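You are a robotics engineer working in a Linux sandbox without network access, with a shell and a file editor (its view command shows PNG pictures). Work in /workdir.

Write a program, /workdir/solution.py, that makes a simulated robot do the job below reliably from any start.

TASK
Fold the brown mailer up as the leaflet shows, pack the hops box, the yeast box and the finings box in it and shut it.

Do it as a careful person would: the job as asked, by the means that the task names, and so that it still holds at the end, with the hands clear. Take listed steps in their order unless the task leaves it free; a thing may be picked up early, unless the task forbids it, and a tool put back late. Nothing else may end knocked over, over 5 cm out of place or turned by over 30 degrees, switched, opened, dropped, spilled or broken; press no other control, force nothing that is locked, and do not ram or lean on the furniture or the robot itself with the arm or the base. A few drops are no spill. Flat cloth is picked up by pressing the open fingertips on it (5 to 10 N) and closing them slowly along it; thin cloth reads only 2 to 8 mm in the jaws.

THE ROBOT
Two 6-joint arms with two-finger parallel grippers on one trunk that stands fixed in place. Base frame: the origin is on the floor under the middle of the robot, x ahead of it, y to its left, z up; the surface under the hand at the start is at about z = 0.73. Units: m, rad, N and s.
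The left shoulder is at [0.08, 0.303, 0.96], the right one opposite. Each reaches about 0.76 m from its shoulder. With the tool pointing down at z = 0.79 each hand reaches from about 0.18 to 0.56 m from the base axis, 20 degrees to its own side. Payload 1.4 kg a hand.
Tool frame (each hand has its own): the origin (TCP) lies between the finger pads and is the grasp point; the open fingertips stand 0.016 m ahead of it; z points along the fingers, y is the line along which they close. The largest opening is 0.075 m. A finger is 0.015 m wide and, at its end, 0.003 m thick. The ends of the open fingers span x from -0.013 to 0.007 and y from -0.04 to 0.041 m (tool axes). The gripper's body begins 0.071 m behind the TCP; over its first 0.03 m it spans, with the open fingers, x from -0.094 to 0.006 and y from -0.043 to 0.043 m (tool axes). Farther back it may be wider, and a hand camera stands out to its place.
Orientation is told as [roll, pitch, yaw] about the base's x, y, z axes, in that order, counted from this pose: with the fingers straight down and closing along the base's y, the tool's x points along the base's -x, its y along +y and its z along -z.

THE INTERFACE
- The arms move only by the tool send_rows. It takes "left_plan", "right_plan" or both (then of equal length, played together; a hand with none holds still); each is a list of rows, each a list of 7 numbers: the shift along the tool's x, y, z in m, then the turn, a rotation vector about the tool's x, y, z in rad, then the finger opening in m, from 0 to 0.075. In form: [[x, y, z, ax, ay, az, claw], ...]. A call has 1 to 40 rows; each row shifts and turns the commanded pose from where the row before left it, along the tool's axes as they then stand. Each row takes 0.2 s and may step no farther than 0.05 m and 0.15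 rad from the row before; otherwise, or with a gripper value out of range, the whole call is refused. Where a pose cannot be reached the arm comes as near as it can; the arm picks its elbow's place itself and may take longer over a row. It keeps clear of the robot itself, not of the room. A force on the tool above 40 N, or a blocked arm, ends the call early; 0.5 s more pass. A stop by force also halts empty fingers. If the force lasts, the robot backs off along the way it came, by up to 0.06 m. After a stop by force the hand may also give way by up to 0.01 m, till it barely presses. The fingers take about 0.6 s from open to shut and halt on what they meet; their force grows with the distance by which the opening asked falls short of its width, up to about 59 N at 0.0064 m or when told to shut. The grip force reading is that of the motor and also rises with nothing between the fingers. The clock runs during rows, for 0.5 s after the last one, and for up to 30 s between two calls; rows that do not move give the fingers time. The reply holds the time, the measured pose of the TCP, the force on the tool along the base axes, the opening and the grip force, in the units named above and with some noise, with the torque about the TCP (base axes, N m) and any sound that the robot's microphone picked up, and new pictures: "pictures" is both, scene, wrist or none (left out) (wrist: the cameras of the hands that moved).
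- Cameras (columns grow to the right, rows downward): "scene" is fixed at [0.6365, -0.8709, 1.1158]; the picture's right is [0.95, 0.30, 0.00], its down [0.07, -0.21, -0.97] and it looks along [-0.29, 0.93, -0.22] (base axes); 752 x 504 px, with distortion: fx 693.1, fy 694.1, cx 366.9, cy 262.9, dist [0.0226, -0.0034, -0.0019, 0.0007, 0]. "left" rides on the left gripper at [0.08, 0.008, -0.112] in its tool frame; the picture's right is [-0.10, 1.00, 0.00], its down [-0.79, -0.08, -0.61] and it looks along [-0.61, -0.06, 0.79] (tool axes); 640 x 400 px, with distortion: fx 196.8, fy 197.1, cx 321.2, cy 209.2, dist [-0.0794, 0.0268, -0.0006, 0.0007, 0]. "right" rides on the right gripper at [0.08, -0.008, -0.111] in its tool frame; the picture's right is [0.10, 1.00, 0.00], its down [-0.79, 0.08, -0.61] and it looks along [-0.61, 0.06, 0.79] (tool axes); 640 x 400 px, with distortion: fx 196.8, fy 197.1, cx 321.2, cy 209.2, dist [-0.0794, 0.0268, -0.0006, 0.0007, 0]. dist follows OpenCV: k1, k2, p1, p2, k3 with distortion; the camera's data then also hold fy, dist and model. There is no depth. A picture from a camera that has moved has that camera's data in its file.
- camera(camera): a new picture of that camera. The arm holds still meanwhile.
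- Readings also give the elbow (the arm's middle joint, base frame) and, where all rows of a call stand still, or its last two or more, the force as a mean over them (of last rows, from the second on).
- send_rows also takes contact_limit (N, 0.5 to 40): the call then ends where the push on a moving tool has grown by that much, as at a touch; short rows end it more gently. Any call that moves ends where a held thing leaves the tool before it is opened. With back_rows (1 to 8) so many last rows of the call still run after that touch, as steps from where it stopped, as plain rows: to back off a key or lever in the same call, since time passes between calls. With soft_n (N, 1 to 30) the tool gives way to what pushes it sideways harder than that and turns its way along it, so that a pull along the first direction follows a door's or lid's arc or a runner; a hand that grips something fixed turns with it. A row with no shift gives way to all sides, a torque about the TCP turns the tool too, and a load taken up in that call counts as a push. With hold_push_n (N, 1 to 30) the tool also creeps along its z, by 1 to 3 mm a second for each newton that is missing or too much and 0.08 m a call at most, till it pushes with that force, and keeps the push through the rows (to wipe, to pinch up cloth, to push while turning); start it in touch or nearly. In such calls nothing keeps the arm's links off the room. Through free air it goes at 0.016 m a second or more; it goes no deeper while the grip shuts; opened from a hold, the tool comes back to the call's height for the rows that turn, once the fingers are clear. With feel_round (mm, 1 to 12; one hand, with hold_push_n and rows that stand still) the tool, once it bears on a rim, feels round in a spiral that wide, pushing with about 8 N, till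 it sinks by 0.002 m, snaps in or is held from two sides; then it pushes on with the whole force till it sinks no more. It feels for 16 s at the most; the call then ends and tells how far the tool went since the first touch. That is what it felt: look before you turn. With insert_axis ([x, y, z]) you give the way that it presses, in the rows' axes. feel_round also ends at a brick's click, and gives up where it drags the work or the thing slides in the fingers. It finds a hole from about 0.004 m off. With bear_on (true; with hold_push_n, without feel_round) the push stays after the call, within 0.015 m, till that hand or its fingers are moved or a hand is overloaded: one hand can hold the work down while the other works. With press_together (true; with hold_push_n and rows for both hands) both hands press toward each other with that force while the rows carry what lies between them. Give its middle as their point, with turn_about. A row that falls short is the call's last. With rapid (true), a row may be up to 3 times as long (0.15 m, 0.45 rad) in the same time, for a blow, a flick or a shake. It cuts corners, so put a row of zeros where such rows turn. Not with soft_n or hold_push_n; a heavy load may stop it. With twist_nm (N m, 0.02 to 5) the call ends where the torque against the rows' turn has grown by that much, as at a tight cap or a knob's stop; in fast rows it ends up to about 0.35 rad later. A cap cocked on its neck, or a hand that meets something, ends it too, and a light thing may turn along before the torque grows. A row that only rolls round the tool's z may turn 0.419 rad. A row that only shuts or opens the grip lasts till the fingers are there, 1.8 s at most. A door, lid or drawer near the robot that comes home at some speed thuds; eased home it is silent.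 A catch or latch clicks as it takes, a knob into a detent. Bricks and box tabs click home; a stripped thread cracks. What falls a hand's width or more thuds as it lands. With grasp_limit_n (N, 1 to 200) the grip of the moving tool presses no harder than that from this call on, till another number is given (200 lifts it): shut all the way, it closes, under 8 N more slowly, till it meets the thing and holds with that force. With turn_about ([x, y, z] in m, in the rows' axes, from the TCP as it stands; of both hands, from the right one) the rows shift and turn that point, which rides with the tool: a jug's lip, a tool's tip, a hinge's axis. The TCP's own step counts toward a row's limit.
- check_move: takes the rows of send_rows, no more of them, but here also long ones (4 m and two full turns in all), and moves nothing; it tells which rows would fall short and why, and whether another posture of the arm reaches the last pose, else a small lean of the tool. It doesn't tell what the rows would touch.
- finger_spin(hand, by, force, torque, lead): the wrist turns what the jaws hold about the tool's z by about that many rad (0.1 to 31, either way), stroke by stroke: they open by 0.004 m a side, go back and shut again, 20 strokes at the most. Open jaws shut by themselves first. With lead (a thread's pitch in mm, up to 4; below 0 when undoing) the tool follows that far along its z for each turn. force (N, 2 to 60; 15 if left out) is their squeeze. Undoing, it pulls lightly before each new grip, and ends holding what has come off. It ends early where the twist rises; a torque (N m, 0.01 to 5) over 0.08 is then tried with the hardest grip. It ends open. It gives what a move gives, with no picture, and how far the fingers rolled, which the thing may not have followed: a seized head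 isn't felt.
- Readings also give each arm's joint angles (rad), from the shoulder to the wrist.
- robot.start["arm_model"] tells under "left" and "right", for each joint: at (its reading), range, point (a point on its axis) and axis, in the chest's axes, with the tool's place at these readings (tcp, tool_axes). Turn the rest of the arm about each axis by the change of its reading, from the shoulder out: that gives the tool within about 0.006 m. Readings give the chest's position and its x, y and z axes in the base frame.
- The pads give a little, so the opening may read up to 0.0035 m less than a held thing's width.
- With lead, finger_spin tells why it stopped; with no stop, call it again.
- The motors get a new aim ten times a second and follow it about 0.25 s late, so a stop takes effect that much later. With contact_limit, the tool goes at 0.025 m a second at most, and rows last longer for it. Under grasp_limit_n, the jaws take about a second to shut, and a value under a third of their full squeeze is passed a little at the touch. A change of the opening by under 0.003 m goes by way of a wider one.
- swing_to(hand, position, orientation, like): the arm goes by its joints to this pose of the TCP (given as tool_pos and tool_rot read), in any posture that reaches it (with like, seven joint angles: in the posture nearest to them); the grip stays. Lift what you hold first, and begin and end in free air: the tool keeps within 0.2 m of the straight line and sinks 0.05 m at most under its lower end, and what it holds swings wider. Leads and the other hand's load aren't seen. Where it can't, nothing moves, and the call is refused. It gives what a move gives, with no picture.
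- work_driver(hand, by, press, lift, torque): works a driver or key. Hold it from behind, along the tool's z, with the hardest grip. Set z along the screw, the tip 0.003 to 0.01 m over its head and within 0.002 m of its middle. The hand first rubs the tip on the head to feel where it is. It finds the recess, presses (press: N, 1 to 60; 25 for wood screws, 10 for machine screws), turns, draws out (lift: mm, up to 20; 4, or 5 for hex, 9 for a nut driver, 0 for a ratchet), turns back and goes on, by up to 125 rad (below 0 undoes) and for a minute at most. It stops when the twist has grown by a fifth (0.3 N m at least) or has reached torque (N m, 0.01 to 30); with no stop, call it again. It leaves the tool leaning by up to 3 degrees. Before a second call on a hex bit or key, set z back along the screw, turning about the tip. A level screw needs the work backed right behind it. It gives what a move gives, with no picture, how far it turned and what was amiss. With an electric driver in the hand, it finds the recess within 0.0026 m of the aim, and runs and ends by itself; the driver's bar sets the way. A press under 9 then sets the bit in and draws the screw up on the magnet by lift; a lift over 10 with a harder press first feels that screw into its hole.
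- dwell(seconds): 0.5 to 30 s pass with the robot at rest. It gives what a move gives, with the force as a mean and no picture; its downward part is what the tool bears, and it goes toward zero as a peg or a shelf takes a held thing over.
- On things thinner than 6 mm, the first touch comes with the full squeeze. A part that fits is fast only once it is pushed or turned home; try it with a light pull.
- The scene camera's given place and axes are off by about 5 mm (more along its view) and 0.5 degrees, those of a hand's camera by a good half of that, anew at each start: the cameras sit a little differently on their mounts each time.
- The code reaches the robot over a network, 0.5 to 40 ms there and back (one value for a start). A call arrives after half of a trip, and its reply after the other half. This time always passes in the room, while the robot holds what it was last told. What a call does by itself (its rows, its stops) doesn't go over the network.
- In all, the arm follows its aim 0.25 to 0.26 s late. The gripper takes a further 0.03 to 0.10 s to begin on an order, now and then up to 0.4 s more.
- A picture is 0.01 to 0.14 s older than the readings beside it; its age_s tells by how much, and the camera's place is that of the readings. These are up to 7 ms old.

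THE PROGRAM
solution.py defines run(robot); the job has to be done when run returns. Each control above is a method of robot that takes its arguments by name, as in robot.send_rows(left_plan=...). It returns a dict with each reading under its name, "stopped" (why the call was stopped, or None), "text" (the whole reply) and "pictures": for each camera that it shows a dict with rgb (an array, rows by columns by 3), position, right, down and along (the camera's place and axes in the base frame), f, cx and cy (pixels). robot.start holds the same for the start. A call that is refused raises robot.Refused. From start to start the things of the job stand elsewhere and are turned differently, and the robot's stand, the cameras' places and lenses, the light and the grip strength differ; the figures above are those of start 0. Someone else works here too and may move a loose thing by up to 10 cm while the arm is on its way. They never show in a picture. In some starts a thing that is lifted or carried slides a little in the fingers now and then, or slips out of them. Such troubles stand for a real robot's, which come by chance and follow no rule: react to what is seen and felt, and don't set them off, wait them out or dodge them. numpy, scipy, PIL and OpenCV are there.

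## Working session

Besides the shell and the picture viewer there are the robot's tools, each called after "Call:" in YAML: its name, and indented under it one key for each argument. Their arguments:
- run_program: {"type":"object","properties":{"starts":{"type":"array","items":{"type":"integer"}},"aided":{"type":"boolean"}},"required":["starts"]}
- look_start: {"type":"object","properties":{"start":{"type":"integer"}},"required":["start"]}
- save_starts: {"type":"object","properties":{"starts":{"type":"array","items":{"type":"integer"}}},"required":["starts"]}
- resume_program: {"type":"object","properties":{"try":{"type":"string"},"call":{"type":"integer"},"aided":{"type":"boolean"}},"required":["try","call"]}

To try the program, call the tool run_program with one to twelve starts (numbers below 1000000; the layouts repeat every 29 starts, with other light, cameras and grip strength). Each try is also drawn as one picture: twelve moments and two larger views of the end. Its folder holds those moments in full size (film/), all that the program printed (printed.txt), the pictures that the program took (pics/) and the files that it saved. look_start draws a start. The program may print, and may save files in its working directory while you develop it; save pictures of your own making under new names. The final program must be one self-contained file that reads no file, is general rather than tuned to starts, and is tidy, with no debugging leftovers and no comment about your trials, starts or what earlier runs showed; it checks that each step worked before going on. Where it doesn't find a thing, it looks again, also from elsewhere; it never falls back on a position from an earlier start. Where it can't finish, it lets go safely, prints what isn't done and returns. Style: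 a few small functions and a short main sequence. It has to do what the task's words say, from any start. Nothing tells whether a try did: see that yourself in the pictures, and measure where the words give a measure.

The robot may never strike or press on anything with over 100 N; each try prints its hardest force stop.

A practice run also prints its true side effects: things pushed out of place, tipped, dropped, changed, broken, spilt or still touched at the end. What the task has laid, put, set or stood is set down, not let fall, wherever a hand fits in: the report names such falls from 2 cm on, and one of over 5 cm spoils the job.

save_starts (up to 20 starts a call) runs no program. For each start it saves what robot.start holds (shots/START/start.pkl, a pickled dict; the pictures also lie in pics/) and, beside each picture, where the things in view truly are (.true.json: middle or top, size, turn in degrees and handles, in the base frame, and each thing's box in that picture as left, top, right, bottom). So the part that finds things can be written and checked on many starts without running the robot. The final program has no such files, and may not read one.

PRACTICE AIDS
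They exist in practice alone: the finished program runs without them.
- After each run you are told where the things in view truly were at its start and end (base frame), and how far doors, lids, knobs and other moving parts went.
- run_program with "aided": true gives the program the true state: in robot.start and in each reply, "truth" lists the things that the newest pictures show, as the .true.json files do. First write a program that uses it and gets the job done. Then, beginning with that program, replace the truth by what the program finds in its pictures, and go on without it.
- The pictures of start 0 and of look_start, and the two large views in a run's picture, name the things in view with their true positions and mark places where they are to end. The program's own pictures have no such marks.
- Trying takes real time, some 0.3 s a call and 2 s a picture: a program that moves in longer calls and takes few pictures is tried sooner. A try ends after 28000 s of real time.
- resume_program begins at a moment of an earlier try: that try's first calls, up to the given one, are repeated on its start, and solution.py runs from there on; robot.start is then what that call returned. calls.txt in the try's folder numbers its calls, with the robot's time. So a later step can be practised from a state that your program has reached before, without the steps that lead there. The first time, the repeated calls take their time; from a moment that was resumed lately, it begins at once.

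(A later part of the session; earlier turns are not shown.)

```bash
cd /workdir && cat src/e_fold.py
```

```text
# ---------------------------------------------------------------- folding

# How far ahead of the robot the mailer lies to be tipped, to be folded and packed, and to be shut.
TIPPING_X, WORK_X, SHUTTING_X = 405, 365, 400
SQUARE = (79, 104)


def drag(rig, mailer, place):
    """Drag the flat blank toward a place, under the fingertips of both hands."""
    def stop(side, spot, at, z=4, push=(0, 0, 0)):
        return np.r_[Mailer(at).stop(side, *spot, z)[:3], -70 * side, 0, -10, 0, push]

    def easiest(side):
        return max(((40, 135), (-30, 135), (95, 120), (190, 115)),
                   key=lambda spot: min(0.3, *(rig.arms[side].room(stop(side, spot, at)) for at in (mailer.place, place))))

    def way(side):
        shift = (stop(side, spots[side], place) - stop(side, spots[side], mailer.place))[:2]
        ahead = shift / (np.linalg.norm(shift) + 3)
        lead = np.r_[ahead * 6, np.zeros(8)] + ground[side]
        return [stop(side, spots[side], at, 4, (*ahead * 4, -7)) + lead for at in np.linspace(mailer.place, beyond, 5)]

    spots, beyond = {side: easiest(side) for side in SIDES}, place + np.clip(0.3 * (place - mailer.place), -25, 25)
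    ground = land(rig, {side: stop(side, spots[side], mailer.place) for side in SIDES})
    rig.move({side: way(side) for side in SIDES}, speed=70)  #D dragged
    rig.move({side: [at_height(arm.standing(0), z) for z in (6, 30)] for side, arm in rig.arms.items()})


def slide(rig, mailer, place):
    """Drag the flat blank till it is seen to lie at a place."""
    for leeway in np.linspace(1, 2, 7):
        if (np.abs(mailer.place - place) < leeway * np.array([12, 16, 4.5])).all():
            return
        attempt(rig, mailer, {}, drag, place)
    raise Trouble("the blank does not slide into reach")


def at_lid(mailer, side, wall, lid, along, v, lean, pitch, opening, under=0, push=(0, 0, 0)):
    """A stop for jaws that come at the lid from its side, for these slopes of back wall and lid.

    Lean and pitch count as if the lid lay flat; the lower pad is so far under its outer face."""
    u = 61.4 + 69 * cos(wall) + along * cos(lid) + (under + 1.5) * sin(lid)
    z = 1.5 + 69 * sin(wall) + along * sin(lid) - (under + 1.5) * cos(lid)
    angles = Rotation.from_euler("YXY", (-lid, lean, pitch), degrees=True).as_euler("ZXY", degrees=True)
    return mailer.stop(side, u, v, z, *angles, opening, 1, push)


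def lift_wing(rig, mailer, side):
    hold = mailer.stop(-side, 200, 115, 4, -20, -8, -32, push=(0, 0, -17))
    lift_edge(rig, side, across(mailer, side, 200, 87, pitch=-32), 61, hold)


def raise_lid(rig, mailer, side):
    """Lift a wing's edge, slide a finger under it, raise the lid by it and take the wing in the jaws."""
    def under_wing(turn, v=96, under=-3):
        lean, pitch = blend(turn, {10: (-62, -15), 55: (-75, wing_pitch(mailer, side))})
        return at_lid(mailer, side, turn, turn, 76, v, lean, pitch, 50, under)

    slope = mailer.folds["back"] + mailer.folds["lid"] / 2 if mailer.folds["back"] > 8 else 0
    if not slope and mailer.folds["wing", side] < 18:
        achieve(rig, mailer, "the lid does not lift", {("wing", side): (9, 40)}, lift_wing, side, tries=4)
    under = min(slope - np.clip(61 * sin(mailer.folds["wing", side]) - 4, 6.5, 10), 22)
    hold_down(rig, -side, on_base(mailer, -side, -8), 70)
    travel(rig, {side: under_wing(slope, 160, under - 2)}, 70)
    rig.move({side: [under_wing(slope, v, under) for v in (154, 98)]}, speed=50)  #D under
    rig.move({side: [under_wing(turn) for turn in np.linspace(slope + 5, 58, 8)]
              + [holding_wing(mailer, side, 53, 60, 15)] * 5})  #D pinched
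    check_grip(rig, side)


def wing_pitch(mailer, side):
    """The pitch of a hand on the wing at which its wrist can roll far enough to fold the back wall over."""
    return 25 + 0.16 * np.clip(side * mailer.place[1], 0, 100)


def holding_wing(mailer, side, wall, lid, wing, force=0):
    push = (-force * sin(wall), 0, force * cos(wall))
    return opened(at_lid(mailer, side, wall, lid, 76, 96, wing - 90, wing_pitch(mailer, side), 3, -9 * sin(wing), push), 0)


def on_base(mailer, side, u):
    return mailer.stop(side, u, 65, 4.5, -90, 0, -30, 66, push=(0, 0, -11))


def on_side_flap(mailer, side):
    return mailer.stop(side, 10, 195, 5, -80, 0, -35, 66, push=(0, 0, -12))


def stand_back_wall(rig, mailer, side):
    """By the wing, fold the back wall far over, from where it springs back nearly upright."""
    raise_lid(rig, mailer, side)
    hold_down(rig, -side, on_side_flap(mailer, -side), 25)
    rig.move({side: [holding_wing(mailer, side, *step) for step in
                     ((70, 70, 12, 2), (90, 90, 5, 2), (108, 108, -5, 3), (122, 114, -15, 4), (138, 106, -15, 6))]}, speed=60)  #D over
    rig.wait(10)
    mailer.folds["wing", side] = 0
    rig.move({side: [holding_wing(mailer, side, wall, wall, -5) for wall in (120, 100, 82)]})
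    rig.move({side: [opened(rig.arms[side].stop, 75)] * 3 + [at_lid(mailer, side, 82, 82, 110, 175, -85, 20, 75, 36)]})


def raise_front_wall(rig, mailer, side):
    """Tip the blank back by its lid, take the front wall between open jaws and bend it up with them."""
    def tipping(slope, off=0):
        return on_lid(mailer, -side, slope, slope + mailer.folds["lid"], 60, 55, off)

    def flap(*where):
        return across(mailer, side, -61.4, 50, -90, -1, -28)(*where)

    def holding(turn):
        return flap(50 * cos(turn), 2 + 50 * sin(turn), turn - 90)

    move_by_lid(rig, mailer, -side, TIPPING_X)
    look(rig, mailer)
    wall = mailer.folds["back"]
    travel(rig, {-side: tipping(wall, 25), side: flap(79, 18, -28, 75)})
    rig.move({-side: [tipping(slope) for slope in np.linspace(wall, 45, 4)]}, speed=60)  #D tipped
    rig.move({side: [flap(68, 17, -32, 75), flap(42, 19, -38, 75)]
              + [flap(*blend(opening, {0: (27, 36), 40: (41, 21), 75: (42, 19)}), -38, opening)
                 for opening in (66, 57, 48, 40, 32, 24, 16, 8, 0, 0, 0)]}, speed=100)  #D pinched
    check_grip(rig, side, 1, 20)
    rig.move({-side: [tipping(60), tipping(wall, 25), rest_stop(rig, -side)], side: [holding(55)] * 3}, speed=100)
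    mailer.place = np.array([WORK_X, rig.lane, 0.0])
    rig.move({side: [holding(turn) for turn in (80, 95, 108)]}, speed=60)  #D bent
    rig.wait(4)
    rig.move({side: [holding(80), holding(60)] + [flap(35, 42, -30, 20)] * 2 + [flap(45, 85, -20, 20)]}, speed=100)


def push_front_wall(rig, mailer, side, peak, force=0):
    """Push the front wall over from outside to this slope, and bear on it there for a while with this force."""
    def behind(turn, force=0):
        return flap(56 * cos(turn) + 5 * sin(turn), 1.5 + 56 * sin(turn) - 4 * cos(turn), -10, 0,
                    force * sin(turn + 20), -force * cos(turn + 20))

    flap = across(mailer, side, -61.4, 22, -90, -1, -20)
    slope = mailer.folds["front"]
    travel(rig, {side: flap(69 * cos(slope) + 20, 54 * sin(slope) - 8, -4)}, 90)
    rig.move({side: [behind(turn, 2 * (turn > 100)) for turn in np.linspace(slope - 10, peak, 9)]}, speed=60)
    if force:
        bear_on(rig, side, behind(peak, force)[7:])
        rig.wait(10)
    rig.move({side: [behind(turn) for turn in np.linspace(peak - 5, 72, 4)] + [at_height(behind(72), 100)]}, speed=100)  #D stood


def stand_front_wall(rig, mailer, side):
    """Fold the front wall far over, from where it springs back upright; harder if it has been folded before."""
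    hold_by_lid(rig, mailer, -side)
    look(rig, mailer, sides=[side])
    push_front_wall(rig, mailer, side, 142, 24 if 70 < mailer.folds["front"] < 83 else 21)
    release_lid(rig, mailer, -side)


def astride(mailer, side):
    """A stop that presses the card down on both sides of where a side's ears stand."""
    return mailer.stop(side, 0, 99, 4.5, 0, 1, -18, 66, push=(0, 0, -11))


def fold_back_ear(rig, mailer, side):
    """Sweep a back ear round to its wall, from where it springs back square."""
    def beside_ear(turn, radius=46):
        out, inward = radius * cos(turn) + 4.5 * sin(turn), radius * sin(turn) - 4.5 * cos(turn)
        u, z = 61.4 + 20 * cos(wall) - inward * sin(wall), 1.5 + 20 * sin(wall) + inward * cos(wall)
        return mailer.stop(side, u, 95 + out, max(z, 16), *blend(turn, {0: (5, -55, -10), 140: (30, -30, -22)}))

    wall = mailer.folds["back"]
    travel(rig, {side: beside_ear(-15, 90)}, 90)
    rig.move({side: [beside_ear(turn) for turn in np.linspace(-25, 156, 13)]}, speed=100)  #D ear
    rig.wait(7)
    rig.move({side: [beside_ear(turn) for turn in (140, 120, 100, 80)] + [beside_ear(65, 70), at_height(beside_ear(70, 85), 90)]})


def fold_front_ear(rig, mailer, side):
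    """Take a front ear in the jaws, turn it round to its wall and back till it stands square."""
    def on_ear(turn, opening=0, height=46):
        yaw = 90 - max(turn, 25)
        out, inward = 36 * cos(turn), 36 * sin(turn)
        u, z = inward * sin(wall) - height * cos(wall) - 61.4, 1.5 + inward * cos(wall) + height * sin(wall)
        angles = Rotation.from_euler("YZY", (wall - 90, yaw, -12), degrees=True).as_euler("ZXY", degrees=True)
        return mailer.stop(side, u, 95 + out, z, *angles, opening)

    wall, start = min(mailer.folds["front"], 84), mailer.folds["front ear", side]
    pinch = max(start + 25, 28)
    travel(rig, {side: on_ear(start + 5, 60, 85)}, 100)
    rig.move({side: [on_ear(start + 5, 60), on_ear(start + 10, 30)]
              + [on_ear(pinch, opening) for opening in (16, 8, 8, 0, 0)]
              + [on_ear(turn) for turn in np.linspace(pinch + 15, 160, 9)]}, speed=100)  #D ear
    rig.wait(7)
    rig.move({side: [on_ear(turn) for turn in np.linspace(145, 88, 5)] + [on_ear(88, 40)] * 3 + [on_ear(88, 40, 90)]})


def fold_ears(rig, mailer, side):
    hold_down(rig, -side, astride(mailer, -side))
    for name, fold in (("back ear", fold_back_ear), ("front ear", fold_front_ear)):
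        if not SQUARE[0] <= mailer.folds[name, side] <= SQUARE[1]:
            fold(rig, mailer, side)


def on_lid(mailer, side, wall, lid, along, v, off=0):
    """A stop for fingertips on the lid's inner face, or so far off it, for these slopes of back wall and lid."""
    u, z = 57 + 69 * cos(wall) + along * cos(lid) - off * sin(lid), 3 + 69 * sin(wall) + along * sin(lid) + off * cos(lid)
    return mailer.stop(side, u, v, z, -45, 0, -40)


def under_flap(mailer, side, turn, radius=127):
    """A stop for a finger that bears a side flap at this slope."""
    lean, below, opening = blend(turn, {15: (-52, 20, 0), 35: (-44, 14, 0), 60: (-35, 6, 50), 85: (-22, 3, 70)})
    return mailer.stop(side, -3, 98.3 + radius * cos(turn) + below * sin(turn), 1.5 + radius * sin(turn) - below * cos(turn),
                       0, lean, -25, opening, -1, (0, -0.6 * sin(turn), 0.6 * cos(turn)))


def lift_side(rig, mailer, side):
    """Tilt the mailer by the lid to get a finger under a side flap, and bend the flap up off the table."""
    hold = rig.arms[-side].stop
    tilt = at_lid(mailer, -side, 88, 80, 95, 83, -90, 16, 0, -1.5) - holding_lid(mailer, -side, 89, 82)
    travel(rig, {side: mailer.stop(side, -3, 262, 20, 0, -52, -25)}, 100)
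    rig.move({-side: [at_height(hold, hold[2]) + tilt]}, speed=60)
    rig.move({side: [under_flap(mailer, side, 16)]}, speed=80)
    rig.move({side: [under_flap(mailer, side, turn) for turn in (26, 32)], -side: [at_height(hold, hold[2]), hold]}, speed=60)
    rig.move({side: [under_flap(mailer, side, turn) for turn in (45, 58, 72, 58, 45, 30)] + [under_flap(mailer, side, 22, 175)]}, speed=120)


def roll_side(rig, mailer, side):
    """Raise a straight side flap and roll it over the ears, with one finger behind it and one on its end."""
    def on_inner_wall(turn):
        lean, opening, radius = blend(turn, {110: (-20, 70, 48), 150: (-20, 62, 36), 180: (-25, 42, 23),
                                             200: (-20, 35, 25), 225: (-10, 34, 32), 250: (0, 30, 55)})
        return mailer.stop(side, -3, 91.3 + radius * cos(turn) + 2 * sin(turn), 70.5 + radius * sin(turn) - 3 * cos(turn),
                           0, lean, -28, opening, -1, (0, -1.5 * max(sin(turn), 0), 2 * cos(turn)))

    travel(rig, {side: under_flap(mailer, side, 20, 175)}, 100)
    rig.move({side: [under_flap(mailer, side, turn) for turn in np.linspace(20, 95, 9)]
              + [on_inner_wall(turn) for turn in (110, 130, 150, 170)]}, speed=90)  #D raised
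    rig.move({side: [on_inner_wall(turn) for turn in np.linspace(185, 248, 8)]}, speed=50)  #D rolled


def roll_side_again(rig, mailer, side):
    """Raise a side wall that has not locked with one finger; flatten its top and roll it with the other."""
    def on_outer_wall(turn, radius=56, lean=-55, opening=75, force=0):
        v, z = 97 + radius * cos(turn) + 1.5 * sin(turn), 1.5 + radius * sin(turn) - 1.5 * cos(turn)
        pitch = np.interp(lean, (-72, -55), (-15, -28))
        return mailer.stop(side, -3, v, z, 0, lean, pitch, opening, 1, (0, -1.5, -force))

    slope = max(mailer.folds["outer", side] - 17, 7)
    flattening = ((45, -70, 50), (28, -78, 42, 3), (26, -78, 42, 20), (27, -66, 42, 20))
    rolling = ((45, -55, 38), (52, -50, 30), (49, -33, 28), (39, -12, 28), (20, 0, 30))
    travel(rig, {side: on_outer_wall(0.8 * slope, 100)}, 150)
    rig.move({side: [on_outer_wall(turn) for turn in np.linspace(slope, 90, 6)]}, speed=90)  #D raised
    rig.move({side: [on_outer_wall(90, *step) for step in flattening]}, speed=30)  #D flattened
    rig.wait(8)
    rig.move({side: [on_outer_wall(90, *step) for step in rolling]}, speed=30)  #D rolled


def astride_wall(mailer, side, z, opening=0, inward=0):
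    return mailer.stop(side, -3, 95 - inward, z, 0, 0, -28, opening)


def lock_wall(rig, mailer, side):
    """Squeeze a rolled wall till its tabs are over their slots, and stroke them home."""
    steps = [(25, 24, 7), (27, 18, 4), (29, 12, 1)] + [(31, 0, 0)] * 4
    rig.move({side: [astride_wall(mailer, side, *step) for step in steps]}, speed=10, grasp_limit_n=40)  #D squeezed
    check_grip(rig, side, 6, 13)
    rig.move({side: [astride_wall(mailer, side, 30, 10.5)] * 2})
    rig.move({side: [astride_wall(mailer, side, 16)]}, speed=6, grasp_limit_n=14)  #D stroked
    rig.move({side: [astride_wall(mailer, side, z, 30) for z in (20, 20, 20, 90)]}, grasp_limit_n=200)  #D released


def trim_back_wall(rig, mailer, side):
    """Shift the hand on the lid till the back wall is nearly upright; leaning in, it would pinch the inner wall."""
    for _ in range(2):
        wanting = 86 - mailer.folds["back"]
        if abs(wanting) < 2:
            return
        shift = holding_lid(mailer, side, 88 + min(1.8 * wanting, 15), 90) - holding_lid(mailer, side, 88, 90)
        rig.move({side: [rig.arms[side].stop + shift]}, speed=30)  #D upright
        look(rig, mailer, sides=[-side])


def fold_side(rig, mailer, side):
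    """Fold a side wall while the other hand holds the lid and keeps the back wall upright."""
    hold_by_lid(rig, mailer, -side)
    look(rig, mailer, sides=[side])
    straight = mailer.folds["top", side] + mailer.folds["inner", side] < 30
    if straight and mailer.folds["outer", side] < 14:
        lift_side(rig, mailer, side)
        look(rig, mailer, {("outer", side): (14, 40)}, [side])
    trim_back_wall(rig, mailer, -side)
    if mailer.folds["front"] < 85 and mailer.folds["outer", side] < 80:
        push_front_wall(rig, mailer, side, 93)
    (roll_side if straight else roll_side_again)(rig, mailer, side)
    lock_wall(rig, mailer, side)
    release_lid(rig, mailer, -side)


def build_side(rig, mailer, side):
    """Fold a side wall till it is seen to stand and its tabs are heard to click."""
    wall, clicks = {("outer", side): (82, 98), ("top", side): (30, 150), ("inner", side): (30, 150)}, rig.clicks
    for _ in range(4):
        attempt(rig, mailer, wall, fold_side, side)
        if abs(mailer.folds["outer", side] - 90) < 10 and rig.clicks > clicks:
            mailer.folds |= dict.fromkeys([*wall, ("back ear", side), ("front ear", side)], 90)
            return
    raise Trouble("a side wall does not lock")


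def holding_lid(mailer, side, wall, lid, push=(0, 0, 0)):
    return at_lid(mailer, side, wall, lid, 90, 58, -90, 25, 0, -1.5, push)


def around_lid(mailer, side, wall, lid, v, opening):
    """A stop for jaws that have the lid's plane midway between them."""
    place = at_lid(mailer, side, wall, lid, 90, v, -90, 25, 0, -1.5)[:3]
    angles = at_lid(mailer, side, wall, 84 - opening / 10, 90, v, opening / 7 - 90, 25, 0)[3:6]
    return np.r_[place, angles, opening, 0, 0, 0]


def hold_by_lid(rig, mailer, side, x=WORK_X):
    """Take the lid in the jaws, stand the back wall upright, and by it bring the mailer to its place and press it down."""
    slopes = {0: (90, 84), 75: (mailer.folds["back"], mailer.folds["back"] + mailer.folds["lid"])}
    travel(rig, {side: around_lid(mailer, side, *slopes[75], 170, 75)})
    rig.move({side: [around_lid(mailer, side, *blend(opening, slopes), 58, opening)
                     for opening in (*np.linspace(75, 0, 8), 0, 0)]}, speed=120)
    check_grip(rig, side)
    mailer.place = np.array([x, rig.lane, 0.0])
    lid = 90 + np.clip(mailer.folds["lid"], -8, 0)
    rig.move({side: [holding_lid(mailer, side, 90, lid), holding_lid(mailer, side, 89, lid - 1, (0, 0, -9))]}, speed=60)  #D lid held
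    mailer.folds["back"] = 89


def release_lid(rig, mailer, side):
    rig.move({side: [holding_lid(mailer, side, 86, 84)] + [around_lid(mailer, side, 84, 82, 58, 75)] * 2
              + [around_lid(mailer, side, 78, 74, v, 75) for v in (70, 170)]})


def move_by_lid(rig, mailer, side, x):
    hold_by_lid(rig, mailer, side, x)
    release_lid(rig, mailer, side)


def fold_up(rig, mailer):
    """Stand the back and front walls up, turn their ears in and roll the side walls over them."""
    nearer = LEFT if rig.lane > 20 else RIGHT
    achieve(rig, mailer, "the back wall does not stand", {"back": (62, 90), "lid": (-30, 10)}, stand_back_wall, LEFT)
    achieve(rig, mailer, "the front wall does not lift", {"front": (28, 80)}, raise_front_wall, nearer)
    upright = {"front": (83, 97)} | {("front ear", side): (-40, 10) for side in SIDES}
    achieve(rig, mailer, "the front wall does not stand", upright, stand_front_wall, nearer)
    for side in (RIGHT, LEFT):
        ears = {(name, side): SQUARE for name in ("back ear", "front ear")}
        achieve(rig, mailer, "the ears do not stay in", ears, fold_ears, side)
    for side in SIDES:
        build_side(rig, mailer, side)
```

```bash
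cd /workdir && cat src/f_pack.py src/g_shut.py; cat dev/ed.py
```

```text
# ---------------------------------------------------------------- the boxes

# Where along v each box goes in the mailer, in the order of packing.
BOX_SLOT = {"hops": 51, "finings": -56, "yeast": -5}
# Places from which the hands look for a box: x, y, z, yaw, lean and pitch of the left one.
LOOKOUTS = ((480, 260, 190, 0, 0, -25), (350, 330, 200, 0, 0, -5), (260, 330, 190, 0, 0, 15),
            (190, 450, 190, 40, 0, 12), (200, 500, 120, 55, 0, 18),
            (420, 340, 200, 40, 0, -15), (520, 240, 200, -45, 0, -25))
CARRY_HEIGHT = 50
BESIDE_LID = 215


def side_for(rig, place):
    return LEFT if place[1] > rig.lane else RIGHT


def heading(arm, place):
    return np.degrees(np.arctan2(place[1] - arm.foot[1, 3], place[0] - arm.foot[0, 3]))


def grasp_for(arm, name, place, goal=None):
    """The easiest stop at which a hand can take a box across its width, and then set it down at a goal."""
    def room(stop):
        ends = [stop] if goal is None else [stop, np.r_[goal[:2], 0, goal[2], 0, stop[5:]]]
        return min(0.12, *(arm.room(at_height(end, z)) for end in ends for z in (5, CARRY_HEIGHT)))

    ahead = heading(arm, place)
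    yaw = ahead + (place[2] - ahead + 90) % 180 - 90
    options = sorted(product(range(-24, 25, 8), (0, 5, -5, 9, -9), range(30, -51, -5)),
                     key=lambda option: abs(option[0]) + 3 * abs(option[1]) + abs(option[2] + 25))
    return max((np.r_[place[:2], 5 + abs(lean) / 3, yaw + skew, lean, pitch, min(BOX_SIZE[name][1] + 24 + abs(skew), 75), 0, 0, 0]
                for skew, lean, pitch in options), key=room)


def beside(rig, side, x, y, pitch=-25, opening=0):
    """A stop at carrying height near a place, with the hand turned straight ahead and clear of the standing lid."""
    y = rig.lane + side * max(side * (y - rig.lane), BESIDE_LID)
    return np.array([np.clip(x, 380, 540), y, CARRY_HEIGHT, 0, 0, pitch, opening, 0, 0, 0], float)


def find_box(rig, name):
    """Look for a box on the table, from one place after another."""
    for lookout in LOOKOUTS:
        stops = {side: Mailer((0, rig.lane, 0)).stop(side, *lookout, 75) for side in SIDES}
        travel(rig, stops, pictures="wrist")
        place = spot_box(rig.pictures(), name)
        if place is not None:
            travel(rig, {side: rest_stop(rig, side) for side in SIDES})
            return place
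    raise Trouble(f"the {name} box is not to be seen")


def take_box(rig, side, name, grasp, near):
    """Close the jaws on a box and lift it to a stop near by."""
    width = BOX_SIZE[name][1]
    rig.move({side: [at_height(grasp, 45)]})
    rig.move({side: [grasp] + [opened(grasp, 0)] * 7}, speed=40, grasp_limit_n=25)
    rig.move({side: [opened(at_height(grasp, 40), 0), opened(near, 0)]}, speed=120)
    check_grip(rig, side, width - 6, width + 4)
    rig.arms[side].way_back = [opened(stop, 0) for stop in (at_height(near, 100), at_height(grasp, 40), grasp)]


def pick(rig, name, place, goal=None):
    """Take a box that was last seen at a place, after a close look at it; the side of the hand that holds it."""
    just_found = None
    for _ in range(6):
        side = side_for(rig, place)
        arm = rig.arms[side]
        grasp = grasp_for(arm, name, place, goal)
        near = beside(rig, side, *grasp[[0, 1, 5, 6]])
        rig.move({side: [rest_stop(rig, side), at_height(near, 70)] + [at_height(grasp, CARRY_HEIGHT)] * 5}, pictures="wrist")
        seen = spot_box(rig.pictures(), name)
        report_box(name, seen, grasp)  #D
        seen = just_found if seen is None else seen
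        if seen is not None and np.linalg.norm(seen[:2] - place[:2]) < 20 and abs(sin(seen[2] - place[2])) < 0.3:
            grasp[[0, 1, 3]] += *(seen - place)[:2], (seen[2] - place[2] + 90) % 180 - 90
            with suppress(Interrupted):
                take_box(rig, side, name, grasp, near)
                return side
        rig.move({side: [arm.standing(75)] * 3 + [at_height(arm.standing(75), CARRY_HEIGHT), near, rest_stop(rig, side)]},
                 grasp_limit_n=200)
        just_found = find_box(rig, name) if seen is None else None
        place = just_found if seen is None else seen
    raise Trouble(f"the {name} box cannot be picked up")


def set_down(rig, side, name, stop, up):
    """Lower the box in a hand to a stop, let it go and rise to another stop."""
    arm, width = rig.arms[side], BOX_SIZE[name][1]
    check_grip(rig, side, width - 6, width + 4)
    with suppress(Interrupted):
        rig.move({side: [stop]}, speed=30)  #D set
    if arm.tip[2, 3] > stop[2] + 15:
        raise Interrupted("the box does not get down")
    arm.way_back = []
    rig.move({side: [opened(stop, width + 5)] * 3 + [opened(up, width + 5)]}, speed=80, grasp_limit_n=200)


def choose_lane(rig, mailer, free):
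    """Choose the lane so that the blank and the hands have room; the place for the blank while it is flat."""
    def cost(place):
        x, y, yaw = place
        flat = cells_under_blank((x + 12, y, yaw)) & (GRID[..., 0] > x - 30)
        flaps, hands = (cells_in((WORK_X, y, 0), -60, 70, -span, span) for span in (275, 340))
        pressed = cells_in(place, -25, 45, -205, -185)
        return np.sum((flat | flaps) & ~free | hands & clutter) + 3 * np.sum(pressed & ~free) + abs(y) + 4 * yaw - x / 2

    parts = cv2.connectedComponents(np.uint8(free))[1]
    clutter = cells_under(GRID[parts == parts[cells_under_blank(mailer.place)].max()]) & ~free
    square, askew = product(range(265, 326, 10), range(-80, 81, 10), [0]), product((290, 310), (60, 80, 100), [14])
    place = min([*square, *askew], key=cost)
    rig.lane = min(place[1], 80)
    return np.array(place, float)


def cells_in(place, near, far, right, left):
    """The cells of a rectangle that is given in the axes of a place."""
    return cells_under(carry(on_table(*place), list(product((near, far), (right, left), [0]))))


def cells_under_box(name, place):
    return cells_under(carry(on_table(*place), CORNERS * BOX_SIZE[name]))


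def clear_the_way(rig, mailer, boxes, free, place):
    """Set aside each box that the card or the hands would sweep, or that the standing lid would bar the way to."""
    y = rig.lane
    busy = np.any([cells_under_blank(passed) for passed in np.linspace(mailer.place, place, 9)]
                  + [cells_in((0, y, 0), place[0] - 135, TIPPING_X + 75, -255, 255), cells_in(place, 165, 285, 0, 245),
                     cells_in((WORK_X, y, 0), -35, 55, -300, 300)], axis=0)
    for name in sorted(boxes, key=lambda name: -abs(boxes[name][1] - y)):
        for _ in range(3):
            arm = rig.arms[side_for(rig, boxes[name])]
            grasp = grasp_for(arm, name, boxes[name])
            camera = carry(hand_frame(grasp), CAMERA_END)
            barred = abs(grasp[1] - y) < 175 or abs(grasp[5] + 30) > 10 or camera[0] < WORK_X + 150 and abs(camera[1] - y) < 190
            if not barred and not (cells_under_box(name, boxes[name]) & busy).any():
                break
            others = np.any([cells_under_box(other, place) for other, place in boxes.items() if other != name], axis=0)
            try:
                boxes[name] = park(rig, name, boxes[name], ~(grown(~free, 20) | busy | grown(others, 30)))
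                break
            except Interrupted:
                let_go(rig)
                boxes[name] = find_box(rig, name)


def park(rig, name, place, free):
    """Move a box to the nearest free spot within easy reach; its place there."""
    arm = rig.arms[side_for(rig, place)]
    room = cv2.distanceTransform(np.uint8(free), cv2.DIST_L2, 5) * 5
    reach = np.linalg.norm((GRID - arm.foot[:3, 3])[..., :2], axis=2)
    lack = (np.maximum(42 - room, 0) + np.maximum(BESIDE_LID - arm.side * (GRID[..., 1] - rig.lane), 0)
            + np.maximum(np.abs(reach - 470) - 130, 0) + np.maximum(330 - GRID[..., 0], 0))
    cost = 9 * lack ** 2 + 2 * np.maximum(60 - room, 0) + np.linalg.norm(GRID[..., :2] - place[:2], axis=2)
    spot = GRID[np.unravel_index(cost.argmin(), cost.shape)]
    goal = np.r_[spot[:2], heading(arm, spot)]
    note("park", name, place, goal, lack.ravel()[cost.argmin()])  #D
    side = pick(rig, name, place, goal)
    stop = np.r_[goal[:2], 5, goal[2], 0, rig.arms[side].stop[5:]]
    rig.move({side: [at_height(stop, CARRY_HEIGHT), at_height(stop, 20)]}, speed=120)
    set_down(rig, side, name, stop, at_height(stop, CARRY_HEIGHT))
    rig.move({side: [rest_stop(rig, side)]})
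    return goal


def put_in(rig, mailer, side, name):
    """Set the box that a hand holds down in the mailer."""
    def inside(z, opening=0):
        rise = max(z - 20, 0)
        return mailer.stop(side, -6 - 0.6 * (pitch + 25) - 0.1 * rise, (v - sin(lean) * rise) * side, z, 0, lean * side, pitch, opening)

    (length, width, _), v, taken = BOX_SIZE[name], BOX_SLOT[name], rig.arms[side].stop[5]
    lean, pitch = v / 5, np.clip(taken, -35, -20)
    floor = 8 + (abs(sin(lean)) * width + abs(sin(pitch - taken)) * length) / 2
    rig.move({side: [mailer.stop(side, -10, BESIDE_LID, CARRY_HEIGHT, 0, 0, pitch), mailer.stop(side, -35, 190, floor + 88, 0, 0, pitch),
                     mailer.stop(side, -35, v * side * 0.7, floor + 88, 0, lean * side, pitch), inside(floor + 78), inside(floor + 18)]}, speed=150)
    set_down(rig, side, name, inside(floor), inside(floor + 18))
    rig.move({side: [inside(95, width)]})


def look_inside(rig, mailer, name):
    """The place of a box as it shows from above the mailer; None if it does not show."""
    side = LEFT if mailer.place[1] > 0 else RIGHT
    above = mailer.stop(side, -12, -15, 140, -90, 0, 0, 75)
    rig.move({side: [at_height(above, 170), above], -side: [rest_stop(rig, -side)] * 2}, pictures="wrist")
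    seen = spot_box(rig.pictures(), name, 3)
    report_box(name, seen, mailer.place)  #D
    rig.move({side: [at_height(above, 170), rest_stop(rig, side)]})
    return seen


def pack(rig, mailer, name, place):
    """Put a box in the mailer and see that it lies there."""
    for _ in range(3):
        if (np.abs(mailer.place - (WORK_X, rig.lane, 0)) > (35, 30, 10)).any():
            attempt(rig, mailer, {}, move_by_lid, LEFT if mailer.place[1] > 0 else RIGHT, WORK_X)
        attempt(rig, mailer, {}, put_in, pick(rig, name, place), name)
        seen = look_inside(rig, mailer, name)
        place = find_box(rig, name) if seen is None else seen
        if np.linalg.norm(place[:2] - mailer.place[:2]) < 85:
            return
    raise Trouble(f"the {name} box does not stay in the hand")


# ---------------------------------------------------------------- shutting

HALF_SHUT = 33


def on_wing(mailer, side, lid, wing=None, off=0, opening=0, force=0):
    """A stop for jaws on a wing's front corner, or so far off it, for these folds of lid and wing."""
    folds = dict(back=90, lid=lid, wing=wing or min(mailer.folds["wing", side] + 10, 88))
    return mailer.stop_on(side, folds, (210 + 0.77 * off, 127 + 0.64 * off, 1.5), (-90, -94, -36), opening, push=(0, 0, -force))


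def tuck_wings(rig, mailer):
    """Take both wings in the jaws, turn them in and lower the lid till they are between the side walls."""
    lid = mailer.folds["lid"] + mailer.folds["back"] - 90
    travel(rig, {side: on_wing(mailer, side, lid, off=60, opening=60) for side in SIDES})
    rig.move({side: [on_wing(mailer, side, lid, opening=opening) for opening in (60, 30, 0, 0, 0, 0)] for side in SIDES},
             speed=100, grasp_limit_n=200)  #D wings pinched
    for side in SIDES:
        check_grip(rig, side)
    mailer.place = np.array([SHUTTING_X, rig.lane / 3, 0.0])
    steps = ((-8, None), (-8, 50), (-3, 75), (3, 96), (12, 96), (20, 96), (30, 96), (42, 95))
    if min(mailer.folds["wing", side] for side in SIDES) > 68:
        steps = ((lid, 96), (30, 96), (42, 95))
    rig.move({side: [on_wing(mailer, side, lid, force=-2)] + [on_wing(mailer, side, *step, force=3) for step in steps]
              for side in SIDES}, speed=60)  #D lowered
    rig.wait(6)
    rig.move({side: [on_wing(mailer, side, HALF_SHUT, 91, force=3)] for side in SIDES}, speed=60)  #D eased
    mailer.folds |= {"back": 90, "lid": HALF_SHUT, ("wing", LEFT): 88, ("wing", RIGHT): 88}


def leave_wing(rig, mailer, side):
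    steps = [(HALF_SHUT, 88, 0, opening) for opening in (0, 20, 20, 20)] + [(HALF_SHUT, 88, 38, 20), (30, 50, 52, 20)]
    rig.move({side: [on_wing(mailer, side, *step) for step in steps]})  #D left wing


def around_wing(mailer, side, lean=-90, opening=62, off=0, force=0):
    """A stop for jaws with the half shut lid on one pad, or so far off it, and the edge of its wing on the other."""
    return mailer.stop_on(side, dict(back=90, lid=HALF_SHUT), (202, 72, -off), (0, lean, 20), opening, 1, (0, 0, -force))


def hold_by_wing(rig, mailer, side):
    """Take the half shut lid and its wing between the jaws."""
    travel(rig, {side: around_wing(mailer, side, -108, 75, 20)})
    rig.move({side: [around_wing(mailer, side, lean, 75) for lean in (-106, -100, -90)]
              + [opened(around_wing(mailer, side, force=force), 50) for force in (0, 0, 0, 0, 7)]},
             speed=60, grasp_limit_n=20)  #D wing held
    check_grip(rig, side, 56, 68)


def release_wing(rig, mailer, side):
    rig.move({side: [around_wing(mailer, side, lean, 75) for lean in (-90, -90, -100, -106)]
              + [around_wing(mailer, side, -108, 75, 20), rest_stop(rig, side)]})  #D alone


def astride_tuck(mailer, side, lid, tuck, along, lean, gap, on_flap=0, on_top=0):
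    """A stop with one finger so far along the tuck flap and the other a gap off the lid, and the push on each."""
    opening = np.clip((along * sin(tuck) + 1.5 * (1 - cos(tuck)) + gap) / cos(lid - lean), 30, 75)
    u = 61.4 - 119.7 * sin(lid) - along * sin(lid + tuck) + 1.5 * cos(lid + tuck)
    z = 70.5 + 119.7 * cos(lid) + along * cos(lid + tuck) + 1.5 * sin(lid + tuck)
    push = (-on_flap * cos(lid + tuck) - on_top * cos(lid), 0, -on_flap * sin(lid + tuck) - on_top * sin(lid))
    return mailer.stop(side, u, 32, z, -90, lean, -30, opening, -1, push)


def fold_tuck(rig, mailer, side):
    """Push the tuck flap over till it lies between the jaws with the lid."""
    steps = ((-3, 51, -15, 20, 0), (14, 51, -15, 20, 4), (27, 50, -15, 20, 4.5), (40, 50, -12, 20, 4.5), (55, 49, -3, 20, 4.5),
             (70, 48, 8, 20, 4.5), (90, 46, 12, 12, 5), (110, 44, 10, 6, 5), (121, 43, 8, 4, 5), (132, 42, 8, 0, 5))
    travel(rig, {side: astride_tuck(mailer, side, HALF_SHUT, -25, 52, -8, 20)}, 240)
    rig.move({side: [astride_tuck(mailer, side, HALF_SHUT, *step) for step in steps]}, speed=60)  #D tuck
    rig.wait(6)
    rig.move({side: [astride_tuck(mailer, side, HALF_SHUT, 130, 42, 8, 0, 0, 1)]})


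def on_top(mailer, side, lid, lean=0, opening=70, force=2):
    return mailer.stop(side, 61.4 - 88 * sin(lid) + 1.5 * cos(lid), 32, 72 + 88 * cos(lid), -90, lean, -30, opening, 1, (0, 0, -force))


def lower_lid(rig, mailer, side):
    """Lower the lid between the jaws till the tuck flap is behind the front wall."""
    steps = ((44, 129, 41, 17), (55, 128, 40, 26), (66, 122, 37, 30), (71, 108, 30, 24))
    rig.move({side: [astride_tuck(mailer, side, *step, 0, 0, 3) for step in steps]}, speed=60)  #D lid
    rig.move({side: [on_top(mailer, side, 72, 12, 55), on_top(mailer, side, 76, 3, 65)]}, speed=40)


def shut_lid(rig, mailer, side):
    """Turn the wings in, then the tuck flap, and press the lid down; a lid that is nearly shut is only pressed."""
    if mailer.folds["lid"] < 48:
        tuck_wings(rig, mailer)
        leave_wing(rig, mailer, -side)
        hold_by_wing(rig, mailer, -side)
        leave_wing(rig, mailer, side)
        fold_tuck(rig, mailer, side)
        release_wing(rig, mailer, -side)
        lower_lid(rig, mailer, side)
    else:
        travel(rig, {side: on_top(mailer, side, 60, force=0), -side: rest_stop(rig, -side)}, 170)
    rig.move({side: [on_top(mailer, side, 84), on_top(mailer, side, 92, force=3)]}, speed=40)  #D pressed
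    rig.wait(8)
    rig.move({side: [on_top(mailer, side, 84, force=0), at_height(on_top(mailer, side, 84), 140)]}, speed=60)  #D free


def shut(rig, mailer):
    """Shut the lid till neither it nor its tuck flap is seen to stand out."""
    flaps = dict.fromkeys(["lid", "tuck", ("wing", LEFT), ("wing", RIGHT)], (84, 96))
    for _ in range(3):
        attempt(rig, mailer, flaps, shut_lid, LEFT)
        if mailer.folds["lid"] > 85 and mailer.folds["tuck"] > 55:
            return
    raise Trouble("the lid does not stay shut")
def sub(f,*pairs):
    f='/workdir/'+f;s=open(f).read()
    for a,b in zip(pairs[::2],pairs[1::2]):
        assert a in s,a
        s=s.replace(a,b)
    open(f,'w').write(s)
def func(f,name,new):
    "replace a top-level def/class"
    import re
    f='/workdir/'+f;s=open(f).read();m=re.search(r'^(def|class) %s\b.*?(?=^\S|\Z)'%name,s,re.S|re.M)
    s=s[:m.start()]+(new.strip()+'\n\n\n' if new else '')+s[m.end():] if m else s.rstrip()+'\n\n\n'+new.strip()
    open(f,'w').write(s.rstrip()+'\n')
```

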